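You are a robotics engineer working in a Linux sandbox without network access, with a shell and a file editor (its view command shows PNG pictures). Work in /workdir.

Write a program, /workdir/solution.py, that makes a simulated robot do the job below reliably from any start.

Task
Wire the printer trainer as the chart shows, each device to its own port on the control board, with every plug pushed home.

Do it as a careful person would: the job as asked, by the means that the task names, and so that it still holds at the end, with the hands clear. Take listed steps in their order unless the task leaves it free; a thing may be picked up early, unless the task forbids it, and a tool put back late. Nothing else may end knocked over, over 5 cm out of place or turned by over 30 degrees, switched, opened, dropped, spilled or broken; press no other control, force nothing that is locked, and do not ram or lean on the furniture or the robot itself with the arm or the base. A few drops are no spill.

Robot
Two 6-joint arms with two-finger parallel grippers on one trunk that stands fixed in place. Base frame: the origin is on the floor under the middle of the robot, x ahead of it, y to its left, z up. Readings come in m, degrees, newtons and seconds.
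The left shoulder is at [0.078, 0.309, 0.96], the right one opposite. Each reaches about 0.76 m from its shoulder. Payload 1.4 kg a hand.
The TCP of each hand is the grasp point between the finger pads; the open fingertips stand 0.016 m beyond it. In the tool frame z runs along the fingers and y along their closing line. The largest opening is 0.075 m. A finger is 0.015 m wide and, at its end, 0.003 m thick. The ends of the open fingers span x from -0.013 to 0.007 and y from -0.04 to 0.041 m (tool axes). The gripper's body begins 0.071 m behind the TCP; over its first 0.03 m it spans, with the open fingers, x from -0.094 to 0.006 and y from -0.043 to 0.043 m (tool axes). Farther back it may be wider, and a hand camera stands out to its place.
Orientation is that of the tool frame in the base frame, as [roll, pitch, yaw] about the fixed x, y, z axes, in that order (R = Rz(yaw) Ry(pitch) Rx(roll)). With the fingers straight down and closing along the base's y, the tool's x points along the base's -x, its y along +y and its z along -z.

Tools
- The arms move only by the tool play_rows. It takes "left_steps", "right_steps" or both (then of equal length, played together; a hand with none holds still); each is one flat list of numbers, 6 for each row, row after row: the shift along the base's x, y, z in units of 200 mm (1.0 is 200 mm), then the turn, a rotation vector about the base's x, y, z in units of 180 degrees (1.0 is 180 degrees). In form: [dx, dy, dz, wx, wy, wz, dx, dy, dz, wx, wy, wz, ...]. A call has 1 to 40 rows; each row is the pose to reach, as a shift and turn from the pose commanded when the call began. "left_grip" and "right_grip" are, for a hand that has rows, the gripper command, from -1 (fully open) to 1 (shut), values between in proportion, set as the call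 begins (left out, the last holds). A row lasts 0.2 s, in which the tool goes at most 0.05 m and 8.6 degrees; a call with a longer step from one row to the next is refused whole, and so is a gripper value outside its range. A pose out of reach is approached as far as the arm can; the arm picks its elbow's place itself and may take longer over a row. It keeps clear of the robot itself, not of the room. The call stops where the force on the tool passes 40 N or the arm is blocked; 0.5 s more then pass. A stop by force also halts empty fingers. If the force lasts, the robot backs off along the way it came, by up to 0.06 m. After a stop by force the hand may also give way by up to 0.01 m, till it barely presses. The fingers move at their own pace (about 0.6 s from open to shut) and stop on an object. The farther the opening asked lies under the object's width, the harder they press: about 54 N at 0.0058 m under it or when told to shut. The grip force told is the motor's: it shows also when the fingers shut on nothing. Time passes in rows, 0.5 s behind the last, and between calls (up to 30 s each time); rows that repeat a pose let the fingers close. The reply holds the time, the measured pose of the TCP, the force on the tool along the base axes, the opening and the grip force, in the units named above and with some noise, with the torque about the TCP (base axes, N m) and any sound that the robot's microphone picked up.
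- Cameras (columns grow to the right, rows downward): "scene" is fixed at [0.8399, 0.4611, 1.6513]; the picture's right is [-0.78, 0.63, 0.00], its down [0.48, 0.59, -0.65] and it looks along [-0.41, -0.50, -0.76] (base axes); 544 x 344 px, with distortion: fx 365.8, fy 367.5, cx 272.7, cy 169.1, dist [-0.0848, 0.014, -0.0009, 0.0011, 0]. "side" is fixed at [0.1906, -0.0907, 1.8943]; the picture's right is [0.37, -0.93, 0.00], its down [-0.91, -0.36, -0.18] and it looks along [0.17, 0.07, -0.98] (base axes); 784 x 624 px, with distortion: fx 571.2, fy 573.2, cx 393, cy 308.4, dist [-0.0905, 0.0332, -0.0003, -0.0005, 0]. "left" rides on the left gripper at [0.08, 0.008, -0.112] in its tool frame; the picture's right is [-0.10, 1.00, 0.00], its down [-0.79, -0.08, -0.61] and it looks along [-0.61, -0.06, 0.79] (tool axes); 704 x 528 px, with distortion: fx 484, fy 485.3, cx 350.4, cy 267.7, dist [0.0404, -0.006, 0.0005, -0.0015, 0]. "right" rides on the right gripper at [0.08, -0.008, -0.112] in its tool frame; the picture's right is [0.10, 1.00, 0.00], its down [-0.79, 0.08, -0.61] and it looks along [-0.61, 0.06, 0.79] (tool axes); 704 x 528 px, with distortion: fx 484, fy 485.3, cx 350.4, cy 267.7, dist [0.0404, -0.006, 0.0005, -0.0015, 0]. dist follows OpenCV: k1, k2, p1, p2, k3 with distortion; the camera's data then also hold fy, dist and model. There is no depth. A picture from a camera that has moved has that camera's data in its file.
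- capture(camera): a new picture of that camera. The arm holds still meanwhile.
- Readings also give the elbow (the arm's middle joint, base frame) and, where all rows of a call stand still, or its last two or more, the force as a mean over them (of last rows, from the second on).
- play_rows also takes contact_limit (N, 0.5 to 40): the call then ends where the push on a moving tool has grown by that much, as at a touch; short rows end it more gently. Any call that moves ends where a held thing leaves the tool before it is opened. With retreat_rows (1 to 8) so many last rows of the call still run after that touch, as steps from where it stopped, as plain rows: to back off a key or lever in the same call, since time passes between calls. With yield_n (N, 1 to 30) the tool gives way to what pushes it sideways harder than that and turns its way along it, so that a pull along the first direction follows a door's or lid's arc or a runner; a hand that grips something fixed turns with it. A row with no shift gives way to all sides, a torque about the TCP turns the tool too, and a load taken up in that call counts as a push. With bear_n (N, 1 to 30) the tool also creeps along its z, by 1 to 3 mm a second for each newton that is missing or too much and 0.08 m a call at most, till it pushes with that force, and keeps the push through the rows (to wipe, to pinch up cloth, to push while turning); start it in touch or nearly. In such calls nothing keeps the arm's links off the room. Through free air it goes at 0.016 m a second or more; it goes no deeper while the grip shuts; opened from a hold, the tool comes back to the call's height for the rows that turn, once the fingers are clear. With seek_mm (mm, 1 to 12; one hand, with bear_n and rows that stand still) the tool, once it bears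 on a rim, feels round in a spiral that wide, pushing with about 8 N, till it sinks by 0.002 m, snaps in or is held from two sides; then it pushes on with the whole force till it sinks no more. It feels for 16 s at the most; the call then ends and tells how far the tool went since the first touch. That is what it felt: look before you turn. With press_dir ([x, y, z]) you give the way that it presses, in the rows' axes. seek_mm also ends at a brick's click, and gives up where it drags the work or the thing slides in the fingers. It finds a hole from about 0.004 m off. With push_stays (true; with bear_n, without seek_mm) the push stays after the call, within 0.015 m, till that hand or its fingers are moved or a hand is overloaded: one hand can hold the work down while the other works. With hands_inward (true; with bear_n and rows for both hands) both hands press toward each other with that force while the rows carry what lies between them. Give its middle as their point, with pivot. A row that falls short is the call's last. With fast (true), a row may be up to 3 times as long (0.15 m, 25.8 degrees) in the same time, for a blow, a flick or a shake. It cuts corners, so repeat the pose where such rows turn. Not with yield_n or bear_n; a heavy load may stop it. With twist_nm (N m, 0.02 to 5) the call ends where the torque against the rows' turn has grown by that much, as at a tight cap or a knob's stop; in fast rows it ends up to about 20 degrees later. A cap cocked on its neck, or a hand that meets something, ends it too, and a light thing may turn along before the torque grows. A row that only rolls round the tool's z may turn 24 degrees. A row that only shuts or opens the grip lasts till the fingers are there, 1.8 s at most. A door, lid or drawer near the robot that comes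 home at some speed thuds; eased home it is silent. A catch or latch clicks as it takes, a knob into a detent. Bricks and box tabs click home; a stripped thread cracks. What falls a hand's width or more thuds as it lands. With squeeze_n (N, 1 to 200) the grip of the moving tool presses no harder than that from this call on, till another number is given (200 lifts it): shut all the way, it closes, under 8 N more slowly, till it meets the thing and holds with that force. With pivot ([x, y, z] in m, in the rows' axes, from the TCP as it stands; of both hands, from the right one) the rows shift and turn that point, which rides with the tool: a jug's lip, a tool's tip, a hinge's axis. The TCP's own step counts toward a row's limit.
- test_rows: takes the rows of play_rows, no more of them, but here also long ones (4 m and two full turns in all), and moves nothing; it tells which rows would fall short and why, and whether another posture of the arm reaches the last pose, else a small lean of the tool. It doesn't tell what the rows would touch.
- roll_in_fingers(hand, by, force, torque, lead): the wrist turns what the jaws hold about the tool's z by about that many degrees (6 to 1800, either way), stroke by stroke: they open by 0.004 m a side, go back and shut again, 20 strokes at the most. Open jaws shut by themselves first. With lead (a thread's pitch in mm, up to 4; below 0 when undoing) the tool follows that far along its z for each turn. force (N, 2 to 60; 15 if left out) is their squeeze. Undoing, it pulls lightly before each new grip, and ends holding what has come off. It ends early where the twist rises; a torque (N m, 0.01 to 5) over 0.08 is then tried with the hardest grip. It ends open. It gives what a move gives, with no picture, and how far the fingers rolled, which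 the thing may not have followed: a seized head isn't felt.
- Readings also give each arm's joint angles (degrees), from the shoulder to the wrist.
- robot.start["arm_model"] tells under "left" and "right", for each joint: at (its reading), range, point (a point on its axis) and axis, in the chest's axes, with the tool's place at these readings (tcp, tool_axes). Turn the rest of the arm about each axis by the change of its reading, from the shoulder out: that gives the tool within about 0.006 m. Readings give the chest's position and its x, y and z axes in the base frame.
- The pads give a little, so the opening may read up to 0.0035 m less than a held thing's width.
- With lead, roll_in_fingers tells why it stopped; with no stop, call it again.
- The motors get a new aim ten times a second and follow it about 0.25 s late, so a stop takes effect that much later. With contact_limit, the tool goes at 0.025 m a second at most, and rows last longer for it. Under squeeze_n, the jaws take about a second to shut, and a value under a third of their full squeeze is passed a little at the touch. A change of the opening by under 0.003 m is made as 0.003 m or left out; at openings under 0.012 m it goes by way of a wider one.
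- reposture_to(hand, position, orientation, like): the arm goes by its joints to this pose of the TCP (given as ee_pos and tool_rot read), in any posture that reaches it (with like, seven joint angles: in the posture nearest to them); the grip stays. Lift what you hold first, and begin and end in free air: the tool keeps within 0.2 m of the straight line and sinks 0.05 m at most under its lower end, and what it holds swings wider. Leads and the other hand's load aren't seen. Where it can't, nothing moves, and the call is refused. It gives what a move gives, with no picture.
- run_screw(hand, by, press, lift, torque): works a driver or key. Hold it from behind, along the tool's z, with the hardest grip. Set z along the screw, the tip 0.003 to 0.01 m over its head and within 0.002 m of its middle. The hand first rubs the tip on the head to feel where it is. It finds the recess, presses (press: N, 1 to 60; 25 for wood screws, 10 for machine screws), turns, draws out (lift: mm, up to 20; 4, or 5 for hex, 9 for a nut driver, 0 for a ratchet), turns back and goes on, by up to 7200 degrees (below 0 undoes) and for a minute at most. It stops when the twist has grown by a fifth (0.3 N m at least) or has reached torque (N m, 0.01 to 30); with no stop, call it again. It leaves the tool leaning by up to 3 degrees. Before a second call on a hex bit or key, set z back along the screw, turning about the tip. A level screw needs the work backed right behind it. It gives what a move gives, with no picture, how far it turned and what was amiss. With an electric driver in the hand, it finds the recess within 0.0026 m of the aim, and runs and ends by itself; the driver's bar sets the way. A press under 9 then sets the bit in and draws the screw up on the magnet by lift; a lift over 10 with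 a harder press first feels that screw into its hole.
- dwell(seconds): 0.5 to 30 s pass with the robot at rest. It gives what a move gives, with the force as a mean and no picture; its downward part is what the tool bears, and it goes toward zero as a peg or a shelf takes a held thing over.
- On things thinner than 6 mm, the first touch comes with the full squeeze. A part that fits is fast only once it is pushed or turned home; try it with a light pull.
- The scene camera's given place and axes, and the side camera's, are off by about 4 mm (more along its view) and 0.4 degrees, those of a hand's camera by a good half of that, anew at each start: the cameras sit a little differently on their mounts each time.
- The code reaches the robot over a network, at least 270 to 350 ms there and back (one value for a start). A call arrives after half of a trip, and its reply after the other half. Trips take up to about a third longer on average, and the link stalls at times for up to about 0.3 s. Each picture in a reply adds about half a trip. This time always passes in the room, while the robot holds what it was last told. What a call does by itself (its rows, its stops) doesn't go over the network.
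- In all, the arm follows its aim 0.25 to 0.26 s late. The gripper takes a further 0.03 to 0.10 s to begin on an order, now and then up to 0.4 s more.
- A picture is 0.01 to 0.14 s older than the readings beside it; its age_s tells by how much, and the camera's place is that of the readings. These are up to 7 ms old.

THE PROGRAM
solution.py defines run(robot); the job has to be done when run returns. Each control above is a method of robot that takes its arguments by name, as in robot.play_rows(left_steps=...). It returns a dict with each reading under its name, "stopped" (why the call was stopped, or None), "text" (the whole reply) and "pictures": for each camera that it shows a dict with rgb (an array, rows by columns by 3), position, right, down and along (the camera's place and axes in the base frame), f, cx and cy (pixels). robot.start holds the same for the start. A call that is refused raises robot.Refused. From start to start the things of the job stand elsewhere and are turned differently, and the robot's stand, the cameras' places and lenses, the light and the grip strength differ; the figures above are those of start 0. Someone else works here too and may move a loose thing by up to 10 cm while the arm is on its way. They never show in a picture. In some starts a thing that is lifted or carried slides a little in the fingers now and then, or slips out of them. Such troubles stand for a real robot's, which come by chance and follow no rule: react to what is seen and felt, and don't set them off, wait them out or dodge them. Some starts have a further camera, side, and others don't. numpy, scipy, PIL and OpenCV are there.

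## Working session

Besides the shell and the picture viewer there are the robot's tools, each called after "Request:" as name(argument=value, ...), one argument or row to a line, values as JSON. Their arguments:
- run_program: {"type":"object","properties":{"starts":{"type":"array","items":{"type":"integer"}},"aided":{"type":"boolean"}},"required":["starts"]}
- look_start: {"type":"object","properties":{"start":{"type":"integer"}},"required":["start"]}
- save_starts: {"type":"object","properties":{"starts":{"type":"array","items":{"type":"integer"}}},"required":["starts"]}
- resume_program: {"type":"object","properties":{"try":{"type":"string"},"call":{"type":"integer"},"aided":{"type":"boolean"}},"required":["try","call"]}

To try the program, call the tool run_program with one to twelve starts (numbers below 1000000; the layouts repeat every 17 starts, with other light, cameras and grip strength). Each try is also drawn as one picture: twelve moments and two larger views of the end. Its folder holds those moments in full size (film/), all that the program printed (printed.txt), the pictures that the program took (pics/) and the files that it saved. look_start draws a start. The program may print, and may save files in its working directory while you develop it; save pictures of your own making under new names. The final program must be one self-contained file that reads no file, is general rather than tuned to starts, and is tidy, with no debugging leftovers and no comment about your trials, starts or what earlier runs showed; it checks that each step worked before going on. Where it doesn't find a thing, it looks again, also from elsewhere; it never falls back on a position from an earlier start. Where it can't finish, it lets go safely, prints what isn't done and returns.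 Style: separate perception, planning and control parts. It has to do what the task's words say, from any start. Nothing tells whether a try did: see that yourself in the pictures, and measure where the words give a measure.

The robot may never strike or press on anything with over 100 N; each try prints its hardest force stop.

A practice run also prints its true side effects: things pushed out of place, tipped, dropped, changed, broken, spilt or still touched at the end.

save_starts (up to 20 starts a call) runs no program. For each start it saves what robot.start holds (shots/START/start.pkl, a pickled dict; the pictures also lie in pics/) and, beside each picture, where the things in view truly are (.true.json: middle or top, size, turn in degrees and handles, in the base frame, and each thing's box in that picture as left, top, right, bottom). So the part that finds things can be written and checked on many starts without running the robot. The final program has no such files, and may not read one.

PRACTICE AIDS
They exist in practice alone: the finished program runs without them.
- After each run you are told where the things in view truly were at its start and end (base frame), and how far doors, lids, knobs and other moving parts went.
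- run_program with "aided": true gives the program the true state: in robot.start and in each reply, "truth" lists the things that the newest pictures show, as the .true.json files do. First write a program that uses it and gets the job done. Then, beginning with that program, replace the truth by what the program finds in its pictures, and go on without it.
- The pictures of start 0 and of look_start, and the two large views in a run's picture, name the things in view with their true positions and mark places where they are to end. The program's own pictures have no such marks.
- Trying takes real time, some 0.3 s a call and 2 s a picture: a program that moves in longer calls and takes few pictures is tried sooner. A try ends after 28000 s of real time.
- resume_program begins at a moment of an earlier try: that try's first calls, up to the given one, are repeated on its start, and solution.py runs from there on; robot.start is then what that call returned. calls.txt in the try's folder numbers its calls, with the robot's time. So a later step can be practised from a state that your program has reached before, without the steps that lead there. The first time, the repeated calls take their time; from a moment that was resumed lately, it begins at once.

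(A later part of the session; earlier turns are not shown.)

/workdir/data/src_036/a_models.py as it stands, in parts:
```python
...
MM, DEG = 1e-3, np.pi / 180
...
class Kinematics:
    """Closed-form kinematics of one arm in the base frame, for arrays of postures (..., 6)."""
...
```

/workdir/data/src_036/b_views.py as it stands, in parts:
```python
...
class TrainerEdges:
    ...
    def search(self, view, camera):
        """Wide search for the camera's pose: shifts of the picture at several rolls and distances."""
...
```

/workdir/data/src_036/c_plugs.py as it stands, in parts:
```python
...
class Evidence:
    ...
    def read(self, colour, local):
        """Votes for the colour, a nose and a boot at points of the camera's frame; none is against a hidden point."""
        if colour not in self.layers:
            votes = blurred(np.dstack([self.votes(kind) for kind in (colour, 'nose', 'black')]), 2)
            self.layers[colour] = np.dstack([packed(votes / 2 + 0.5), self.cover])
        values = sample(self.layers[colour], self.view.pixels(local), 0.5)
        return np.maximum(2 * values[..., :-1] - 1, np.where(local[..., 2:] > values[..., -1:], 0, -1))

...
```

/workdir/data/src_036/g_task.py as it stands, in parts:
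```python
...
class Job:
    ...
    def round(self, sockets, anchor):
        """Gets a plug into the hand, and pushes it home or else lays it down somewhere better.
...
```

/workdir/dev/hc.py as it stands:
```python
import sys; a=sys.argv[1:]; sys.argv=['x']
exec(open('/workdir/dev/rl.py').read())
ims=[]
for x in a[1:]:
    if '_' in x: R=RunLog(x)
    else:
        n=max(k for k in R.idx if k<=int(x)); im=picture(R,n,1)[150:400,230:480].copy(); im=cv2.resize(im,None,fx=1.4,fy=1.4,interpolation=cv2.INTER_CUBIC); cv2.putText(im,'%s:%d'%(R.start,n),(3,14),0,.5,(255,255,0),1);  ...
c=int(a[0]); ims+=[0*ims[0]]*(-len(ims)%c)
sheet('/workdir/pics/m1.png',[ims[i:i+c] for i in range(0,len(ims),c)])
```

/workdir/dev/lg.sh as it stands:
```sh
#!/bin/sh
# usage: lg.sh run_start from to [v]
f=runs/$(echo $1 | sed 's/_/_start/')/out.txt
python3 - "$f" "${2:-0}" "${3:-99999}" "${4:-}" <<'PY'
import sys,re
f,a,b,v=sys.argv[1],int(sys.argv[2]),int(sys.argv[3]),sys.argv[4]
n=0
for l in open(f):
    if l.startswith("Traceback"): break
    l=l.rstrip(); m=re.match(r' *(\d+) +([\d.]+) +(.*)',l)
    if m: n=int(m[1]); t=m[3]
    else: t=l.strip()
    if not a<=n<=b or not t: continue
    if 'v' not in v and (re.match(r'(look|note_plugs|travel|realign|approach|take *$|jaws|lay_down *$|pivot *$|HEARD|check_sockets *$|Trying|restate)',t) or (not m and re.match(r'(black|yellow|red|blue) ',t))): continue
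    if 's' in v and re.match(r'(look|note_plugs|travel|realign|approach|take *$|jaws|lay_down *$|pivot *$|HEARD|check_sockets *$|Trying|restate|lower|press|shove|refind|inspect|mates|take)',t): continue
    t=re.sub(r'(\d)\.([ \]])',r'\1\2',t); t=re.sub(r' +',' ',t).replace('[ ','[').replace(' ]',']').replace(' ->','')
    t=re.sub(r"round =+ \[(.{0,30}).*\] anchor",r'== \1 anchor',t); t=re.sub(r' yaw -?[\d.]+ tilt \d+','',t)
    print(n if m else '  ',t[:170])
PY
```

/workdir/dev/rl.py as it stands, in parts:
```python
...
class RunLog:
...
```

```bash
cd /workdir; cat dev/sk.py; sh dev/lg.sh 036_38 400 560 | cut -c1-170 | grep -v "press\|shove" | head -90
```

```text
import sys; a=sys.argv[1:]; sys.argv=['x']
exec(open('/workdir/dev/rl.py').read())
# close crops of a socket: sk.py COLS run socketindex from to count ...
ims=[]; c=int(a[0]); a=a[1:]
for name,i,lo,hi,cnt in zip(*[a[k::5] for k in range(5)]):
    R=RunLog(name); s=Scene().sockets[int(i)]; p=s.mouth+6*MM*UP; cand=[]
    for e in R.L:
        if int(lo)<=e['n']<=int(hi):
            loc=carry(inv(e['pose']),[p])[0]
            if loc[2]>0 and abs(loc[0]/loc[2])<.62 and -.45<loc[1]/loc[2]<.3 and not(abs(loc[0]/loc[2])<.3 and loc[1]/loc[2]>0.0 and not e['hold']): cand.append((norm(loc),e['n']))
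    for d,n in sorted(sorted(cand)[:int(cnt)],key=lambda x:x[1]):
        v=R.view(n); im=(255*np.clip(v.rgb/v.white*.8,0,1)**.65).astype(np.uint8); u=v.project(p[None])[0]; k=d*1400/100*0.6
        M=np.array([[k*1.3,0,150-k*1.3*u[0]],[0,k*1.3,150-k*1.3*u[1]]]); im=cv2.warpAffine(im,M,(300,300),flags=cv2.INTER_CUBIC); cv2.putText(im,'%s:%d'%(R.start,n),(3,14),0,.5,(255,255,0),1); ims.append(im)
ims+=[0*ims[0]]*(-len(ims)%c)
sheet('/workdir/pics/m1.png',[ims[i:i+c] for i in range(0,len(ims),c)])
401 sink 23 True
403 inspect hold [-7.4 0.7 15.6] 16.5 G q45.90 tip [-51.2 -185.7 12.6] gap 15.8 [err [-0.1 -0.4 0.7]]
403 gauge hold [-7.4 0.7 15.6] 16.5 G
406 lay_out [-175 58 7] [91 1 -8] bend 1
411 inspect hold [-7.4 1.3 15.6] 16.6 G q46.06 tip [-55.5 0.7 40.6] gap 15.8 [err [-0.1 0.2 0.5]]
415 lower off [4.7 0.8 0.7] F [-1.2 -0.9 3.2]
417 enter port E False [6.9 -1.7 0.1] slid 5 [-2.1 -7.1]
422 sink 24 True
424 inspect hold [-7.1 1 15.4] 16.0 G q44.90 tip [-3.1 4.1 13.6] gap 15.8 [err [-1.4 0.4 1.5]]
424 gauge hold [-7.1 1 15.4] 16.0 G
428 inspect hold [-7.1 0.9 15.3] 16.7 G q45.13 tip [-52.8 -2 39.6] gap 15.8 [err [-0.4 -0.4 0.5]]
430 lower off [1.2 -1.7 0.2] F [-0.9 -0.5 1.8]
433 enter port E True [2.9 -0 -0.3] slid 5 [-1.4 -2.9]
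439 push_home MISS
445 sink 22 True
447 inspect hold [-7.4 1.2 16.1] 14.4 G q44.35 tip [-80.1 -10.8 21.8] gap 15.8 [err [-0.2 0.5 0.8]]
447 gauge hold [-7.4 1.2 16.1] 14.4 G
452 sweep 1
457 inspect hold [-7.5 0.8 15.9] 15.8 G q46.63 tip [-51.8 -1.5 41.1] gap 15.8 [err [0.6 0.2 -0]]
459 lower off [-0 0.4 0.7] F [-0.6 -1.1 1.8]
462 enter port E True [2.5 -0.9 -0.7] slid 5 [-0.4 -2.3]
468 push_home MISS
474 sweep 2
479 inspect hold [-7.5 0.7 15.8] 16.4 G q45.34 tip [-49.9 -1.7 43.1] gap 15.8 [err [0.3 0.8 1]]
483 lower off [-0.3 1.1 -2.3] F [-1.4 -0.4 3]
486 enter port E True [2.9 -0.9 -0.7] slid 5 [-1.5 -2.4]
497 push_home MISS
502 sink 23 True
504 inspect hold [-7.9 1.1 15.9] 14.9 G q43.19 tip [-16.1 -28.5 11.8] gap 15.8 [err [-0.5 1 0.8]]
504 gauge hold [-7.9 1.1 15.9] 14.9 G
508 sweep 3
513 inspect hold [-7.9 1 15.8] 15.7 G q47.46 tip [-51.2 -2.7 41] gap 15.8 [err [0.2 0.9 -0.1]]
516 lower off [-0.7 -0.1 -1.3] F [-0.7 -0.4 1.2]
519 enter port E True [1.2 -1.8 -0.9] slid 5 [-2.7 -0.9]
535 push_home MISS
541 sweep 4
546 inspect hold [-7.9 0.8 15.8] 16.1 G q43.21 tip [-53.1 -3.4 40.2] gap 15.8 [err [0.3 0.1 0.2]]
549 lower off [-1.1 0.3 -1] F [-0.7 -1.3 1.2]
552 enter port E True [-0.2 -2.4 -2.8] slid 5 [-1.4 -0.5]
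554 push_home SNAP
555 insert SEATED port E
557 == 'EXTRUDER' anchor port E
```

```bash
cd /workdir; python3 dev/t43.py
```

```text
weights 1 0
   0 162 [-3.  -1.5  1.   3.   5.5  7.5  8.   8. ] bad [4.0] mid [6.0]
   20 321 [-1.5  0.   1.   2.   3.   4.5  5.   6. ] bad [6.5, 2.5, 5.5] mid [6.5, 6.0]
   35 396 [-1.5  -0.5   0.    1.    2.    3.    4.    5.05] bad [2.0] mid [3.0, 2.0, 3.5]
   50 28 [-1.23 -1.   -0.5   0.5   1.5   2.    2.    2.23] bad [] mid [1.0, 0.5, 1.0, 5.0]
weights 0.5 0.5
   0 162 [-3.   -2.5  -1.5   0.    2.    3.95  5.47  6.5 ] bad [0.0] mid [-3.0]
   20 321 [-2.  -1.   0.   1.   1.5  2.5  3.   3.5] bad [3.5, 2.5, 7.0] mid [3.0, 4.5]
   35 396 [-1.5 -0.5  0.   0.5  1.   2.   2.5  3. ] bad [2.0] mid [2.5, 2.0, 3.0]
   50 28 [-1.23 -0.65 -0.5   0.25  1.    1.5   1.82  2.  ] bad [] mid [1.5, 1.5, 2.0, 4.5]
weights 0.2 0.8
   0 162 [-3.   -3.   -2.   -0.5   0.5   2.45  3.5   5.  ] bad [0.0] mid [-3.0]
   20 321 [-2.5 -1.5 -0.5  0.5  1.   2.   2.5  3.5] bad [3.0, 1.0, 7.0] mid [2.5, 0.5]
   35 396 [-2.   -1.   -0.5   0.    1.    1.5   2.    2.55] bad [2.5] mid [1.5, 1.5, 3.0]
   50 28 [-0.73 -0.5   0.    0.5   1.    1.5   1.5   1.73] bad [] mid [2.0, 2.0, 2.0, 4.5]
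weights 0 1
   0 162 [-3.   -3.   -2.   -0.5   0.5   2.    3.    5.28] bad [0.0] mid [-0.5]
   20 321 [-3.  -1.5 -1.   0.   1.   1.5  2.   3.3] bad [3.0, 1.0, 7.0] mid [2.5, 0.5]
   35 396 [-2.  -1.  -0.5  0.   0.5  1.5  2.   2.5] bad [2.5] mid [1.5, 1.0, 2.5]
   50 28 [-1.   -0.5   0.    0.5   1.    1.5   1.5   1.73] bad [] mid [2.0, 2.0, 3.5, 4.5]
2 0.5 1440 [-1.5  -0.5   0.    1.5   1.5   2.11  3.  ] bad (array([], dtype=float64), array([], dtype=int64))
2 0.2 1440 [-2.  -1.   0.   1.   1.5  2.   2.5] bad (array([], dtype=float64), array([], dtype=int64))
3 0.5 1320 [-1.  -0.5  0.   1.   1.5  2.   2.5] bad (array([], dtype=float64), array([], dtype=int64))
3 0.2 1320 [-1.  -0.5  0.   1.   1.5  2.   2. ] bad (array([], dtype=float64), array([], dtype=int64))
5 0.5 1080 [-1.  -0.5  0.   1.   1.5  1.5  2. ] bad (array([], dtype=float64), array([], dtype=int64))
5 0.2 1080 [-1.  -0.5  0.   1.   1.5  1.5  2. ] bad (array([], dtype=float64), array([], dtype=int64))
```

```bash
cd /workdir; python3 dev/sk.py 5 036_38 6 200 640 10 036_42 5 0 3000 5
```

```text
(no output)
```

View /workdir/pics/m1.png

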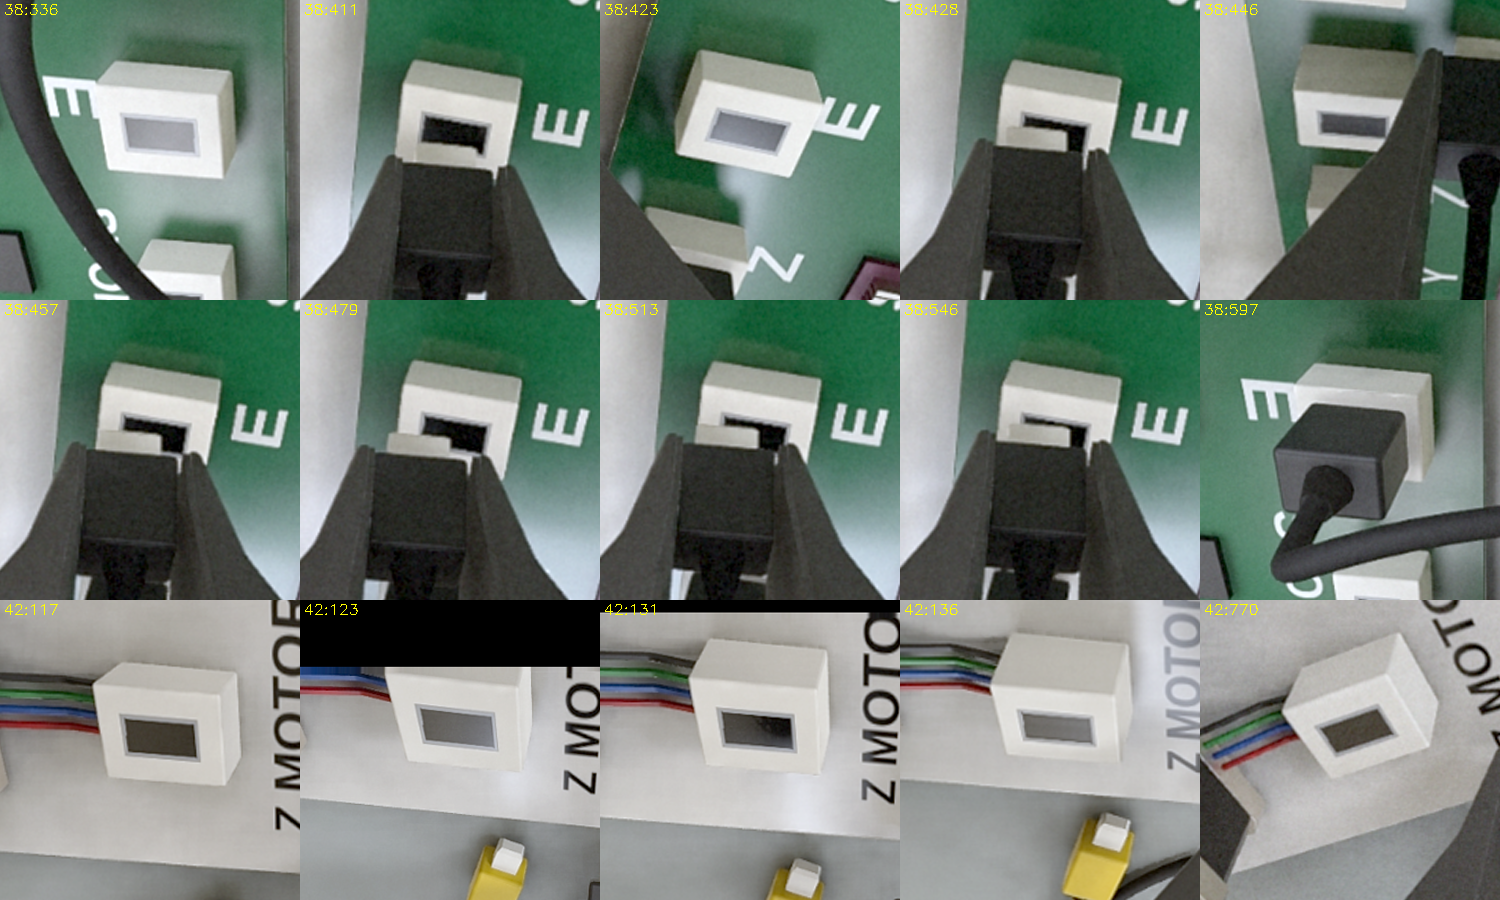

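```bash
cd /workdir; cat > dev/t44.py <<'E'
import sys; a=sys.argv[1:]; sys.argv=['x']
exec(open('/workdir/dev/rl.py').read())
R=RunLog(a[0])
st=pickle.load(open('/workdir/shots/0/start.pkl','rb'))
K=Kinematics(st,'right'); print(K.limits/DEG)
for e in R.L:
    if int(a[1])<=e['n']<=int(a[2]) and e['hold']: print(e['n'],e['hand'],np.round(e['q']/DEG,1),e['stack'])
E
python3 dev/t44.py 036_38 400 560; sh dev/lg.sh 036_38 426 470 v | cut -c1-170
```

```text
[[-148.  -88.    2.  -88.    2. -118.]
 [ 173.  118.  175.   88.  178.  118.]]
402 right [-25.   40.   97.8  45.8  90.   63.9] ['round', 'insert', 'gauge']
411 right [ 19.   25.1 115.4  34.4  95.  -74.8] ['round', 'insert']
423 right [ 17.5  35.9 106.   30.5  95.6 -76.4] ['round', 'insert', 'gauge']
428 right [ 18.7  25.6 115.1  34.1  95.5 -74.7] ['round', 'insert']
446 right [  6.7  25.8 117.9  36.6  74.9 -85.4] ['round', 'insert', 'gauge']
457 right [ 19.5  25.8 114.5  34.7  97.  -73.8] ['round', 'insert']
479 right [ 18.6  25.  115.   34.   95.6 -74.5] ['round', 'insert']
503 right [  2.8  37.6 100.9  42.   74.7 -88.8] ['round', 'insert', 'gauge']
513 right [ 19.   25.6 114.7  34.4  96.6 -74. ] ['round', 'insert']
546 right [ 18.6  25.4 115.   34.5  95.7 -74.6] ['round', 'insert']
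428 look right [-57 -3 72] [91 2 -8] share 0.78 step 0.8
428 inspect hold [-7.1 0.9 15.3] 16.7 G q45.13 tip [-52.8 -2 39.6] gap 15.8 [err [-0.4 -0.4 0.5]]
430 lower off [1.2 -1.7 0.2] F [-0.9 -0.5 1.8]
431 press 1 tip [-59 1.6 33]
432 press 1 tip [-59.3 1.6 33.1]
433 shove 5.2 off [0 1.6 4.8] [90 -16 -0] F [-5.9 0.1 8.5]
433 enter port E True [2.9 -0 -0.3] slid 5 [-1.4 -2.9]
434 press 12 tip [-53.2 0.6 34.5]
435 press 16 tip [-52.7 -0.1 35.1]
436 press 20 tip [-53.3 -0.2 35.3]
437 press 24 tip [-56.2 -0.5 31.8]
438 press 28 tip [-56.8 -0.4 31.3]
439 press 3 tip [-52.4 -0.5 34.1]
439 push_home MISS
445 shove 0.0 off [-1.1 0 14.2] [90 -16 -0] F [-0.9 -0.9 13.6]
445 sink 22 True
446 look right [-79 -23 53] [90 -16 -0] share 0.83 step 0.5
447 inspect hold [-7.4 1.2 16.1] 14.4 G q44.35 tip [-80.1 -10.8 21.8] gap 15.8 [err [-0.2 0.5 0.8]]
447 gauge hold [-7.4 1.2 16.1] 14.4 G
452 shove 0.0 off [-1.6 0.1 0.5] [90 -15 0] F [-5.7 -2 1.5]
452 sweep 1
457 look right [-56 -2 74] [91 3 -9] share 0.81 step 0.5
457 inspect hold [-7.5 0.8 15.9] 15.8 G q46.63 tip [-51.8 -1.5 41.1] gap 15.8 [err [0.6 0.2 -0]]
459 lower off [-0 0.4 0.7] F [-0.6 -1.1 1.8]
460 press 1 tip [-59.8 2.8 32.6]
461 press 1 tip [-59.8 2.6 32.8]
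462 shove 5.2 off [0.2 -0.3 4.8] [90 -16 0] F [-5.9 -0.4 8.3]
462 enter port E True [2.5 -0.9 -0.7] slid 5 [-0.4 -2.3]
463 press 12 tip [-53.5 -0.6 34.1]
464 press 16 tip [-53.5 0.2 34.6]
465 press 20 tip [-53.3 0.3 34.9]
466 press 24 tip [-56.6 0.1 30.9]
467 press 28 tip [-57.6 -0 30.7]
468 press 3 tip [-53.2 -0.6 33.9]
468 push_home MISS
```

```bash
cd /workdir; cat dev/rl.py; cat dev/lg.sh; cat dev/s.sh; grep -h "enter ->" runs/036_start*/out.txt | wc -l;  grep -h "push_home ->" runs/036_start*/out.txt | awk '{print $5}' | sort | uniq -c
```

```text
exec(open('/workdir/dev/load.py').read())
import json,os
from PIL import Image
class RunLog:
    def __init__(s,name):
        s.dir=glob.glob('/workdir/runs/'+name.replace('_','_start'))[0]; s.L=pickle.load(open(s.dir+'/log.pkl','rb')); s.start=int(name.split('_')[1])
        F=sorted([f for f in glob.glob(s.dir+'/pics/*.png') if not os.path.basename(f).startswith('000')],key=lambda f:int(os.path.basename(f).split('_')[0]))
        s.idx={e['n']:i for i,e in enumerate(s.L)}
        caps=[int(l.split()[0]) for l in open(s.dir+'/calls.txt') if 'capture' in l]; s.F=dict(zip(caps[::-1],F[::-1]))
    def entry(s,n): return s.L[s.idx[n]]
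    def scene(s,n):
        e=s.entry(n); sc=Scene(); sc.chart=e['chart']; sc.loose=[Plug(*p) for p in e['loose']]
        for k,f in zip(sc.sockets,e['filled']): k.filled=f
        return sc
    def view(s,n):
        e=s.entry(n); f=s.F[n]; d=json.load(open(f[:-3]+'json')); d['rgb']=np.array(Image.open(f).convert('RGB')); v=View(d); v.raw=v.pose
        v.pose,v.tool,v.white,v.registered=e['pose'],e['tool'],e['white'],e['registered']; v.mask_hand(e['mount'],e['gap']); return v
    def sight(s,n): v=s.view(n); return Evidence(v,v.white,s.scene(n))
    def hold(s,n): h=s.entry(n)['hold']; return h and Hold(*h)
    def truth(s,n):
        B=np.r_[CENTRES[s.start%17],.74]; return [(t['name'],np.array(t['centre'])-B,t['yaw'],t['tilt']) for t in s.entry(n)['truth'] or [] if 'plug' in t['name']]
def picture(R,n,k=1,plugs=()):
    v=R.view(n); im=(255*np.clip(v.rgb/v.white*.8,0,1)**.75).astype(np.uint8)[:440].copy(); draw(v,plugs,im); im=cv2.resize(im,None,fx=k,fy=k,interpolation=cv2.INTER_AREA); cv2.putText(im,'%s:%d'%(R.start,n),(3,14),0,.5,(255,255,0),1); return im
if __name__=='__main__' and sys.argv[0].endswith('rl.py'):
    cols,k=int(sys.argv[1]),float(sys.argv[2]); ims=[]
    for a in sys.argv[3:]:
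        if '_' in a: R=RunLog(a)
        else: ims.append(picture(R,int(a),k))
    sheet('/workdir/pics/m1.png',[ims[i:i+cols] for i in range(0,len(ims),cols)])
#!/bin/sh
# usage: lg.sh run_start from to [v]
f=runs/$(echo $1 | sed 's/_/_start/')/out.txt
python3 - "$f" "${2:-0}" "${3:-99999}" "${4:-}" <<'PY'
import sys,re
f,a,b,v=sys.argv[1],int(sys.argv[2]),int(sys.argv[3]),sys.argv[4]
n=0
for l in open(f):
    if l.startswith("Traceback"): break
    l=l.rstrip(); m=re.match(r' *(\d+) +([\d.]+) +(.*)',l)
    if m: n=int(m[1]); t=m[3]
    else: t=l.strip()
    if not a<=n<=b or not t: continue
    if 'v' not in v and (re.match(r'(look|note_plugs|travel|realign|approach|take *$|jaws|lay_down *$|pivot *$|HEARD|check_sockets *$|Trying|restate)',t) or (not m and re.match(r'(black|yellow|red|blue) ',t))): continue
    if 's' in v and re.match(r'(look|note_plugs|travel|realign|approach|take *$|jaws|lay_down *$|pivot *$|HEARD|check_sockets *$|Trying|restate|lower|press|shove|refind|inspect|mates|take)',t): continue
    t=re.sub(r'(\d)\.([ \]])',r'\1\2',t); t=re.sub(r' +',' ',t).replace('[ ','[').replace(' ]',']').replace(' ->','')
    t=re.sub(r"round =+ \[(.{0,30}).*\] anchor",r'== \1 anchor',t); t=re.sub(r' yaw -?[\d.]+ tilt \d+','',t)
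    print(n if m else '  ',t[:170])
PY
python3 /workdir/dev/sum.py "$@" | grep -v -E "Traceback|time limit" | sed 's/!pivot this hand cannot get to its sock/!cannot/; s/!take fingers did not close on plug/!empty/; s/!refind is not where it was seen/!gone/; s/!round no loose [a-z]* plug was found/!notfound/; s/!approach has turned away/!turned/; s/!inspect does not sit well in fingers/!sit/; s/!insert is tipped too far to be seen we/!overtipped/; s/ t0 RAKE/ RAKE/' | cut -c1-170
164
     23 MISS
    116 SNAP
```

```bash
cd /workdir; cat > dev/en.py <<'E'
import re,sys,glob,numpy as np
rows=[]
for run in sys.argv[1:]:
  for f in sorted(glob.glob('runs/%s_start*/out.txt'%run)):
    L=open(f).read().split('\n')
    for i,l in enumerate(L):
        m=re.match(r' *(\d+) .*enter -> (.*) (True|False) \[(.*?)\].* slid (\d) \[(.*?)\]',l)
        if not m: continue
        res='-'
        for k in L[i+1:i+40]:
            if 'push_home ->' in k: res='SNAP' if 'SNAP' in k else 'MISS'; break
            if 'enter ->' in k or 'look' in k: break
        hd=side=None
        for k in L[i-1:i-25:-1]:
            if 'inspect ->' in k and side is None: side='side' in k
            q=re.search(r'look -> \w+ \[.*?\] \[(.*?)\]',k)
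            if q: hd=q[1]; break
        rows.append((f.split('/')[1][:3]+'_'+f.split('start')[1].split('/')[0],int(m[1]),m[2],res,int(m[5]),np.array(m[6].split(),float),np.array(m[4].split(),float),' '.join(hd.split()),side))
print(len(rows),'tries;',sum(r[3]=='SNAP' for r in rows),'snaps; two presses',sum(r[4]==5 for r in rows),'of which snaps',sum(r[4]==5 and r[3]=='SNAP' for r in rows))
for r in rows:
    if r[3]!='SNAP': print(*r)
S=np.array([r[5] for r in rows if r[3]=='SNAP']); print(np.percentile(S,[2,10,50,90,98],0).round(1))
E
python3 dev/en.py 036; grep -n "def nose_box" -A4 src/a_models.py; grep -n "NOSE_LENGTH\b.*=\|PLUG_THICKNESS.*=" src/a_models.py | head -3
```

```text
164 tries; 116 snaps; two presses 79 of which snaps 58
036_34 195 port X - 3 [14. 17.] [-16.9 -14.4   0.7] -91. -16. 10. False
036_34 727 port Y - 3 [10.9  0.8] [-0.8 11.2  2.7] 92. -5. -9. False
036_34 822 port Y - 3 [5.5 6.5] [ 8.  -6.5 -0.7] -1. -16. 17. True
036_34 1046 END STOP - 3 [4.1 3.2] [ -4.2 -15.1 -16.6] -2. -14. 17. True
036_34 1130 port FAN - 5 [12.5  3.1] [-3.2 12.7 -3.5] 92. 9. -13. False
036_34 1337 port HEAT - 5 [-3.4  4.5] [-6.  -3.8 -0.8] 92. 2. -11. False
036_35 617 port Z - 3 [6.1 5. ] [11.6 -7.8  0.2] -1. -24. 18. True
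036_35 634 port Z MISS 3 [1.2 3.4] [ 3.3 -2.8 -0.3] -1. -20. 17. True
036_35 669 port Z - 3 [6.7 7.9] [ 6.9 -7.9  1.3] -1. -18. 17. True
036_35 691 port Z MISS 3 [1.2 0.3] [ 0.8  0.4 -1.7] -1. -18. 17. True
036_35 816 port Z MISS 3 [3.7 2.2] [-1.8  3.9 -1.3] 91. -10. -8. False
036_35 840 port Z - 5 [-6.2  0.1] [-0.2 -6.1 -9. ] 91. -10. -9. False
036_35 1451 port HEAT - 3 [ 9.  10.2] [  9.3 -10.3  -1. ] -2. -16. 17. True
036_36 712 port Z - 5 [15.   4.3] [-4.4 15.1 -0.9] 91. -1. -8. False
036_36 1194 port STOP - 3 [12.6  5.7] [12.7 -5.9  0.8] -2. -14. 17. True
036_36 1210 port STOP - 3 [0.2 0.1] [ 0.3  0.  -1.8] -2. -14. 17. True
036_38 265 port Z MISS 3 [-0.2 -0.5] [-0.3 -0.8 -0.7] -92. 3. 9. False
036_38 417 port E - 5 [-2.1 -7.1] [ 6.9 -1.7  0.1] 92. 1. -8. False
036_38 433 port E MISS 5 [-1.4 -2.9] [ 2.9 -0.  -0.3] 91. 2. -8. False
036_38 462 port E MISS 5 [-0.4 -2.3] [ 2.5 -0.9 -0.7] 91. 3. -9. False
036_38 486 port E MISS 5 [-1.5 -2.4] [ 2.9 -0.9 -0.7] 91. 2. -9. False
036_38 519 port E MISS 5 [-2.7 -0.9] [ 1.2 -1.8 -0.9] 91. 3. -9. False
036_38 608 EXTRUDER MISS 5 [-3.2 -2. ] [ 1.  -2.3 -0.2] 91. -9. -9. False
036_38 822 port STOP MISS 5 [-5. -3.] [1.9 0.6 1. ] -93. 9. 13. False
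036_38 1082 FAN - 3 [12.4 12.3] [ 12.6 -12.3  -0.4] -2. -13. 17. True
036_40 222 port Y - 3 [13.2 11.6] [-11.6 -13.5   0.6] -91. -4. 9. False
036_40 765 port STOP - 5 [-7.4 -1.3] [-7.1  1.  -2.5] -2. -6. 17. True
036_40 883 END STOP MISS 3 [2.6 0. ] [-1.9  3.  -1.6] 92. -4. -13. False
036_40 1291 END STOP - 3 [5.7 1.4] [-25.5   5.4 -16.5] 92. -13. -13. False
036_42 324 X MOTOR - 3 [1.7 5. ] [ 5.2 -6.   0.5] -1. -17. 17. True
036_42 340 X MOTOR - 3 [6.7 6.8] [ -4.3 -17.7 -16.9] -1. -19. 17. True
036_42 487 Y MOTOR - 3 [12.5  6.5] [12.6 -6.7 -0.1] -2. -10. 18. True
036_42 1087 FAN MISS 3 [3.5 2.9] [-3.8  5.1 -1. ] 92. -6. -12. False
036_42 1216 port HEAT MISS 5 [-1.2 -1.7] [ 0.1 -0.6 -2. ] 92. -6. -12. False
036_45 420 port E MISS 5 [-0.4 -1.8] [ 2.3 -1.2 -0.5] 90. -1. -10. False
036_45 444 port E MISS 5 [-0.2 -2.3] [ 2.3 -1.  -0.9] 90. 2. -9. False
036_45 479 port E - 3 [12.8  6.5] [-6.5 12.9 -1.3] 91. 2. -9. False
036_45 502 port E MISS 5 [-0.6 -1.5] [ 1.9 -1.8 -0.7] 90. 1. -9. False
036_45 534 port E MISS 5 [-0.4 -4.1] [ 4.9 -1.6 -0.9] 91. 1. -9. False
036_45 556 port E - 3 [10.8  6.4] [-6.4 10.9 -1. ] 90. 1. -9. False
036_45 579 port E - 5 [-0.4 -5.8] [ 6.5 -2.2 -0.7] 91. 2. -8. False
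036_45 601 port E MISS 5 [-0.2 -3.2] [ 3.6 -1.3 -1.5] 90. 1. -9. False
036_45 674 port E MISS 3 [ 1.7 -0.4] [ 0.2  0.3 -2.9] 91. -15. -10. False
036_45 905 Z MOTOR - 3 [14.1 11.5] [-11.5 -14.5   0.6] -92. -15. 8. False
036_45 1504 port HEAT MISS 3 [4.4 2.6] [-2.5  3.7 -1.2] 92. -4. -13. False
036_46 773 Z MOTOR MISS 5 [1.8 1.3] [2.3 0.  1.1] -2. -25. 17. True
036_46 876 port STOP MISS 3 [-0.4  1.3] [-1.8 -1.  -0.1] -92. -1. 13. False
036_46 1295 port FAN MISS 5 [-0.8 -1.4] [1.4 0.7 0.2] 92. -4. -13. False
[[-3.  -4. ]
 [-1.8 -2.3]
 [ 0.5 -0.1]
 [ 2.7  1.5]
 [ 4.   2.5]]
183:def nose_box(colour):
184-    half = np.array([6 * MM, 8 * MM + WIDER[colour]]) / 2
185-    return np.array([[*-half, 0], [*half, NOSE_LENGTH]])
186-
187-
167:NOSE_LENGTH, BODY_LENGTH, BOOT_LENGTH, PLUG_THICKNESS = 8 * MM, 20 * MM, 7 * MM, 12 * MM
```

```bash
cd /workdir; for x in "34 188 195" "34 720 727" "34 1122 1130" "36 704 712" "40 214 222" "45 472 479" "45 549 556" "45 898 905" "38 1075 1082" "42 480 487" "35 1444 1451" "36 1186 1194"; do set -- $x; sh dev/lg.sh 036_$1 $2 $3 | grep "inspect\|lower\|press\|enter" | cut -c1-130; echo; done; grep -h "lower ->" runs/036_start*/out.txt | wc -l
```

```text
191 inspect hold [1.4 -0.2 18.1] 32.9 G q48.05 tip [-46.6 118.1 52.8] gap 15.7 [err [0.3 -1.1 -0.3]]
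194 lower off [-1.7 0.8 -0.4] F [-7.6 6 0.3]
195 press 1 tip [-79.1 103 34.2]
195 enter port X False [-16.9 -14.4 0.7] slid 3 [14 17]

721 inspect hold [-0.9 0.8 12.7] 21.9 G q40.64 tip [-49.4 81.8 43.8] gap 16.0 [err [-0.2 -0.1 0.8]]
725 lower off [1.4 1.3 4] F [-2.6 -1 3.2]
726 lower off [1.3 1.2 3.5] F [-2.7 -1.2 3.3]
727 press 1 tip [-62.9 93.9 36]
727 enter port Y False [-0.8 11.2 2.7] slid 3 [10.9 0.8]

1124 lower off [7.6 1.5 3.8] F [-1.9 -0.3 3.8]
1128 lower off [7 2.6 1.8] F [-3.1 -1.4 3.6]
1129 press 1 tip [-57.6 -66.3 31.7]
1130 press 1 tip [-63.2 -64.5 29.7]
1130 enter port FAN False [-3.2 12.7 -3.5] slid 5 [12.5 3.1]

708 inspect hold [-1.4 0.8 12.6] 20.7 G q42.83 tip [-51.5 35.2 41.7] gap 15.9 [err [-0 1.1 -0.5]]
710 lower off [0.6 0.6 1.6] F [-0.1 -2.1 2.8]
711 press 1 tip [-59.1 47.3 34.4]
712 press 1 tip [-66.4 58 32.5]
712 enter port Z False [-4.4 15.1 -0.9] slid 5 [15 4.3]

218 inspect hold [-3.1 0.1 18.2] 21.5 G q45.12 tip [-50.9 77 47.2] gap 16.0 [err [0.2 -0.3 1.2]]
221 lower off [1.4 -0.5 2] F [-1 2 1.8]
222 press 1 tip [-73.8 63.8 33.9]
222 enter port Y False [-11.6 -13.5 0.6] slid 3 [13.2 11.6]

472 inspect hold [-7.3 0.7 16.4] 16.0 G q46.35 tip [-47.5 -6.8 43.5] gap 15.9 [err [-0.4 0.6 0.5]]
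476 lower off [1.4 2 4.1] F [-0.1 0.3 1.8]
478 lower off [0.8 0.4 2.2] F [-2.9 -0.8 1.3]
479 press 1 tip [-68.6 15.8 32.4]
479 enter port E False [-6.5 12.9 -1.3] slid 3 [12.8 6.5]

551 inspect hold [-7.5 0.5 16.4] 15.4 G q45.33 tip [-47.6 -6 40.9] gap 15.9 [err [0.7 1.2 -0.1]]
555 lower off [0.1 1.4 2.3] F [-0.3 0.9 2.2]
556 press 1 tip [-68.5 13.8 32.7]
556 enter port E False [-6.4 10.9 -1] slid 3 [10.8 6.4]

901 inspect hold [-6.7 -0.2 19.5] 33.5 G q43.44 tip [26.9 167.1 36.3] gap 15.9 [err [0.2 -2.6 -1.8]]
904 lower off [-0.2 0.8 1.2] F [-2 1.3 2.5]
905 press 1 tip [5.4 147.9 27.9]
905 enter Z MOTOR False [-11.5 -14.5 0.6] slid 3 [14.1 11.5]

1075 inspect hold [-7.5 0.7 18.1] 26.0 side G q43.00 tip [-123 -175.9 13.3] gap 10.9 [no truth]
1079 inspect hold [-7.5 1.2 18.2] 25.1 side G q41.95 tip [18.3 111.9 38.4] gap 10.9 [no truth]
1081 lower off [-0.5 -1.2 -1.3] F [-3 0 2.1]
1082 press 1 tip [39.4 94.7 27]
1082 enter FAN False [12.6 -12.3 -0.4] slid 3 [12.4 12.3]

480 inspect hold [-1.3 -0.7 20.4] 20.5 side G q41.15 tip [-6.8 129.8 14.1] gap 10.9 [err [0.1 0.4 0.9]]
484 inspect hold [-1.3 -0.6 20.3] 21.0 side G q40.17 tip [14.9 -106.6 34.3] gap 10.9 [err [0 -0.1 1.2]]
486 lower off [-0 1.6 1.5] F [-0.3 -0.6 2.3]
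487 press 1 tip [41.5 -119.5 27.3]
487 enter Y MOTOR False [12.6 -6.7 -0.1] slid 3 [12.5 6.5]

1446 inspect hold [-9 -1.1 21.9] 28.9 side G q42.92 tip [-58.8 -118.6 43.7] gap 10.8 [no truth]
1450 lower off [0.6 -0.3 -1] F [-1 -0.8 1.2]
1451 press 1 tip [-43.1 -133.2 32.3]
1451 enter port HEAT False [9.3 -10.3 -1] slid 3 [9 10.2]

1189 lower off [4.9 0.1 2.7] F [-3 0.4 5.9]
1193 lower off [5.1 -0.3 2.5] F [-2.3 1 5.7]
1194 press 1 tip [-39.5 -48.7 34]
1194 enter port STOP False [12.7 -5.9 0.8] slid 3 [12.6 5.7]

376
```

```bash
cd /workdir; python3 dev/hc.py 6 036_34 191 723 1126 036_36 708 1190 036_40 218 036_45 475 552 901 036_38 1078 036_42 483 036_35 1447
```

```text
(no output)
```

View /workdir/pics/m1.png

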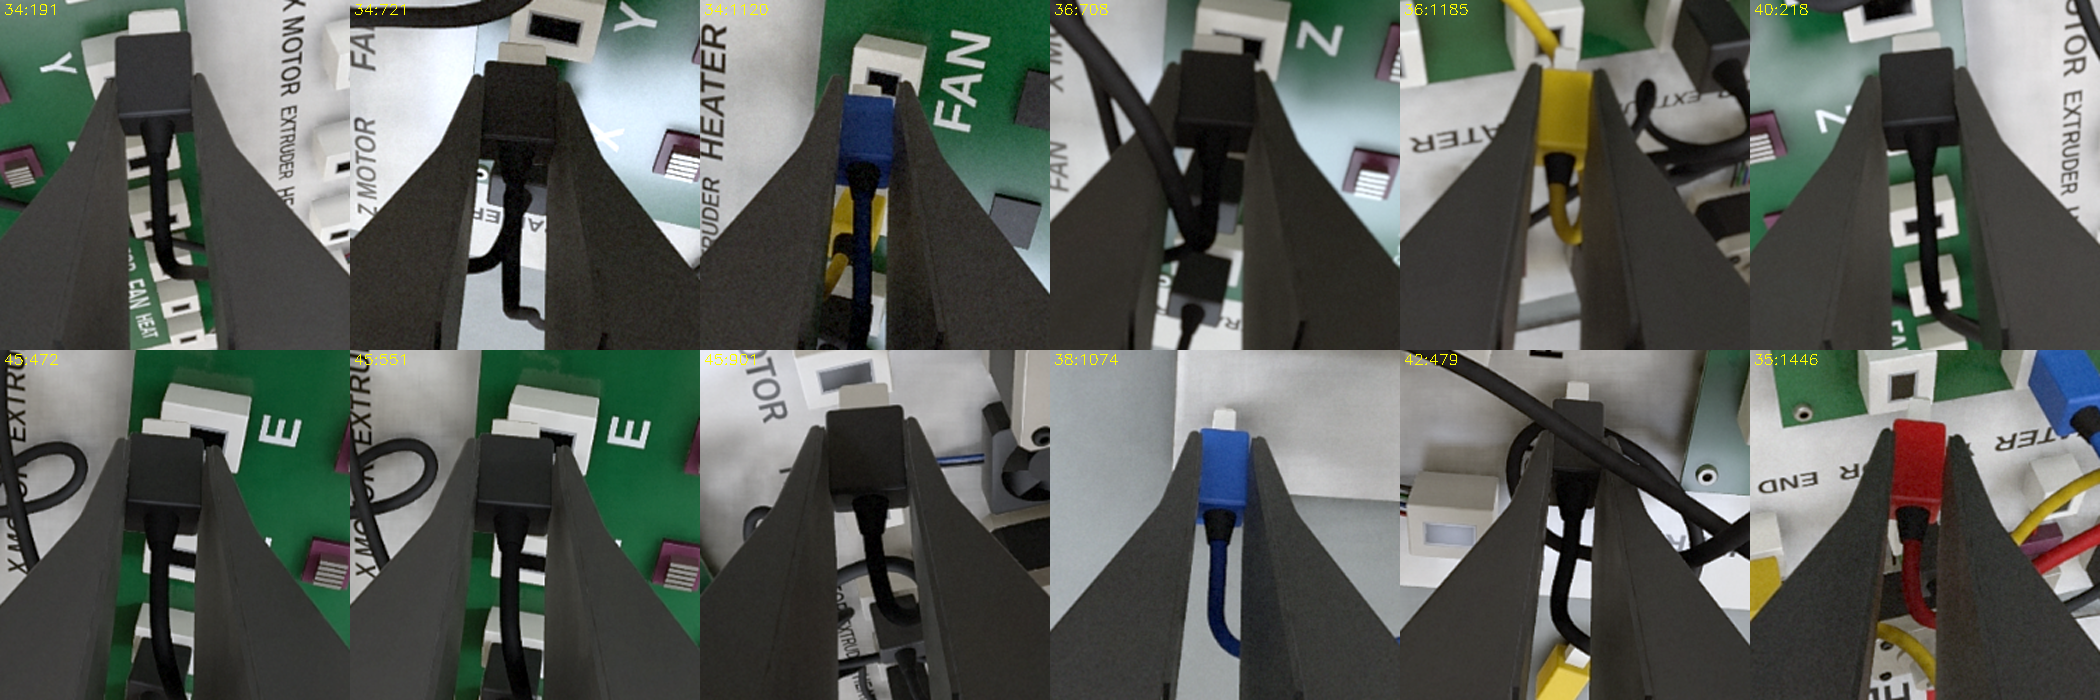

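```bash
cd /workdir; cat > dev/en2.py <<'E'
import re,sys,glob,numpy as np
np.set_printoptions(precision=1,suppress=True,linewidth=200)
rows=[]
for run in sys.argv[1:]:
  for f in sorted(glob.glob('runs/%s_start*/out.txt'%run)):
    L=open(f).read().split('\n')
    for i,l in enumerate(L):
        m=re.match(r' *(\d+) .*enter -> (.*) (True|False) \[(.*?)\].* slid (\d) \[(.*?)\]',l)
        if not m: continue
        res='-'
        for k in L[i+1:i+40]:
            if 'push_home ->' in k: res='SNAP' if 'SNAP' in k else 'MISS'; break
            if 'enter ->' in k or 'look' in k: break
        low=[re.search(r'lower -> off \[(.*?)\]',k) for k in L[i-1:i-12:-1]]; low=[np.array(x[1].split(),float) for x in low if x]
        ins=[k for k in L[i-1:i-25:-1] if 'inspect ->' in k][0]
        th=float(re.search(r'\] (-?[\d.]+)',ins)[1]); err=re.search(r'err \[(.*?)\]',ins)
        sl=np.array(m[6].split(),float)
        rows.append((res=='SNAP',sl.max()>5,*low[0],th,'side' in ins,*(np.array(err[1].split(),float) if err else [np.nan]*3)))
R=np.array(rows,float)
for name,col,edges in (('z',R[:,4],[-9,-1.5,-.5,.5,1.2,2,3,9]),('xy',np.hypot(R[:,2],R[:,3]),[0,.7,1.3,2,3,20]),('theta',R[:,5],[0,12,18,24,30,50]),('side',R[:,6],[0,.5,2]),('errz',R[:,9],[-9,-.7,0,.7,1.4,9])):
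    print(name)
    for a,b in zip(edges,edges[1:]):
        k=(col>=a)&(col<b); print('  ',a,b,k.sum(),'snap %.2f over %.2f'%(R[k,0].mean(),R[k,1].mean()))
E
python3 dev/en2.py 035 036
```

```text
z
   -9 -1.5 52 snap 0.75 over 0.04
   -1.5 -0.5 56 snap 0.79 over 0.09
   -0.5 0.5 42 snap 0.71 over 0.10
   0.5 1.2 24 snap 0.54 over 0.17
   1.2 2 24 snap 0.50 over 0.33
   2 3 7 snap 0.29 over 0.71
   3 9 1 snap 0.00 over 1.00
xy
   0 0.7 29 snap 0.72 over 0.14
   0.7 1.3 87 snap 0.71 over 0.09
   1.3 2 49 snap 0.71 over 0.22
   2 3 30 snap 0.60 over 0.13
   3 20 11 snap 0.36 over 0.18
theta
   0 12 17 snap 0.82 over 0.06
   12 18 43 snap 0.58 over 0.12
   18 24 72 snap 0.81 over 0.07
   24 30 47 snap 0.62 over 0.17
   30 50 27 snap 0.52 over 0.37
side
   0 0.5 150 snap 0.73 over 0.09
   0.5 2 56 snap 0.55 over 0.29
errz
   -9 -0.7 14 snap 0.57 over 0.14
   -0.7 0 22 snap 0.59 over 0.23
   0 0.7 52 snap 0.58 over 0.21
   0.7 1.4 63 snap 0.70 over 0.11
   1.4 9 22 snap 0.91 over 0.05
```

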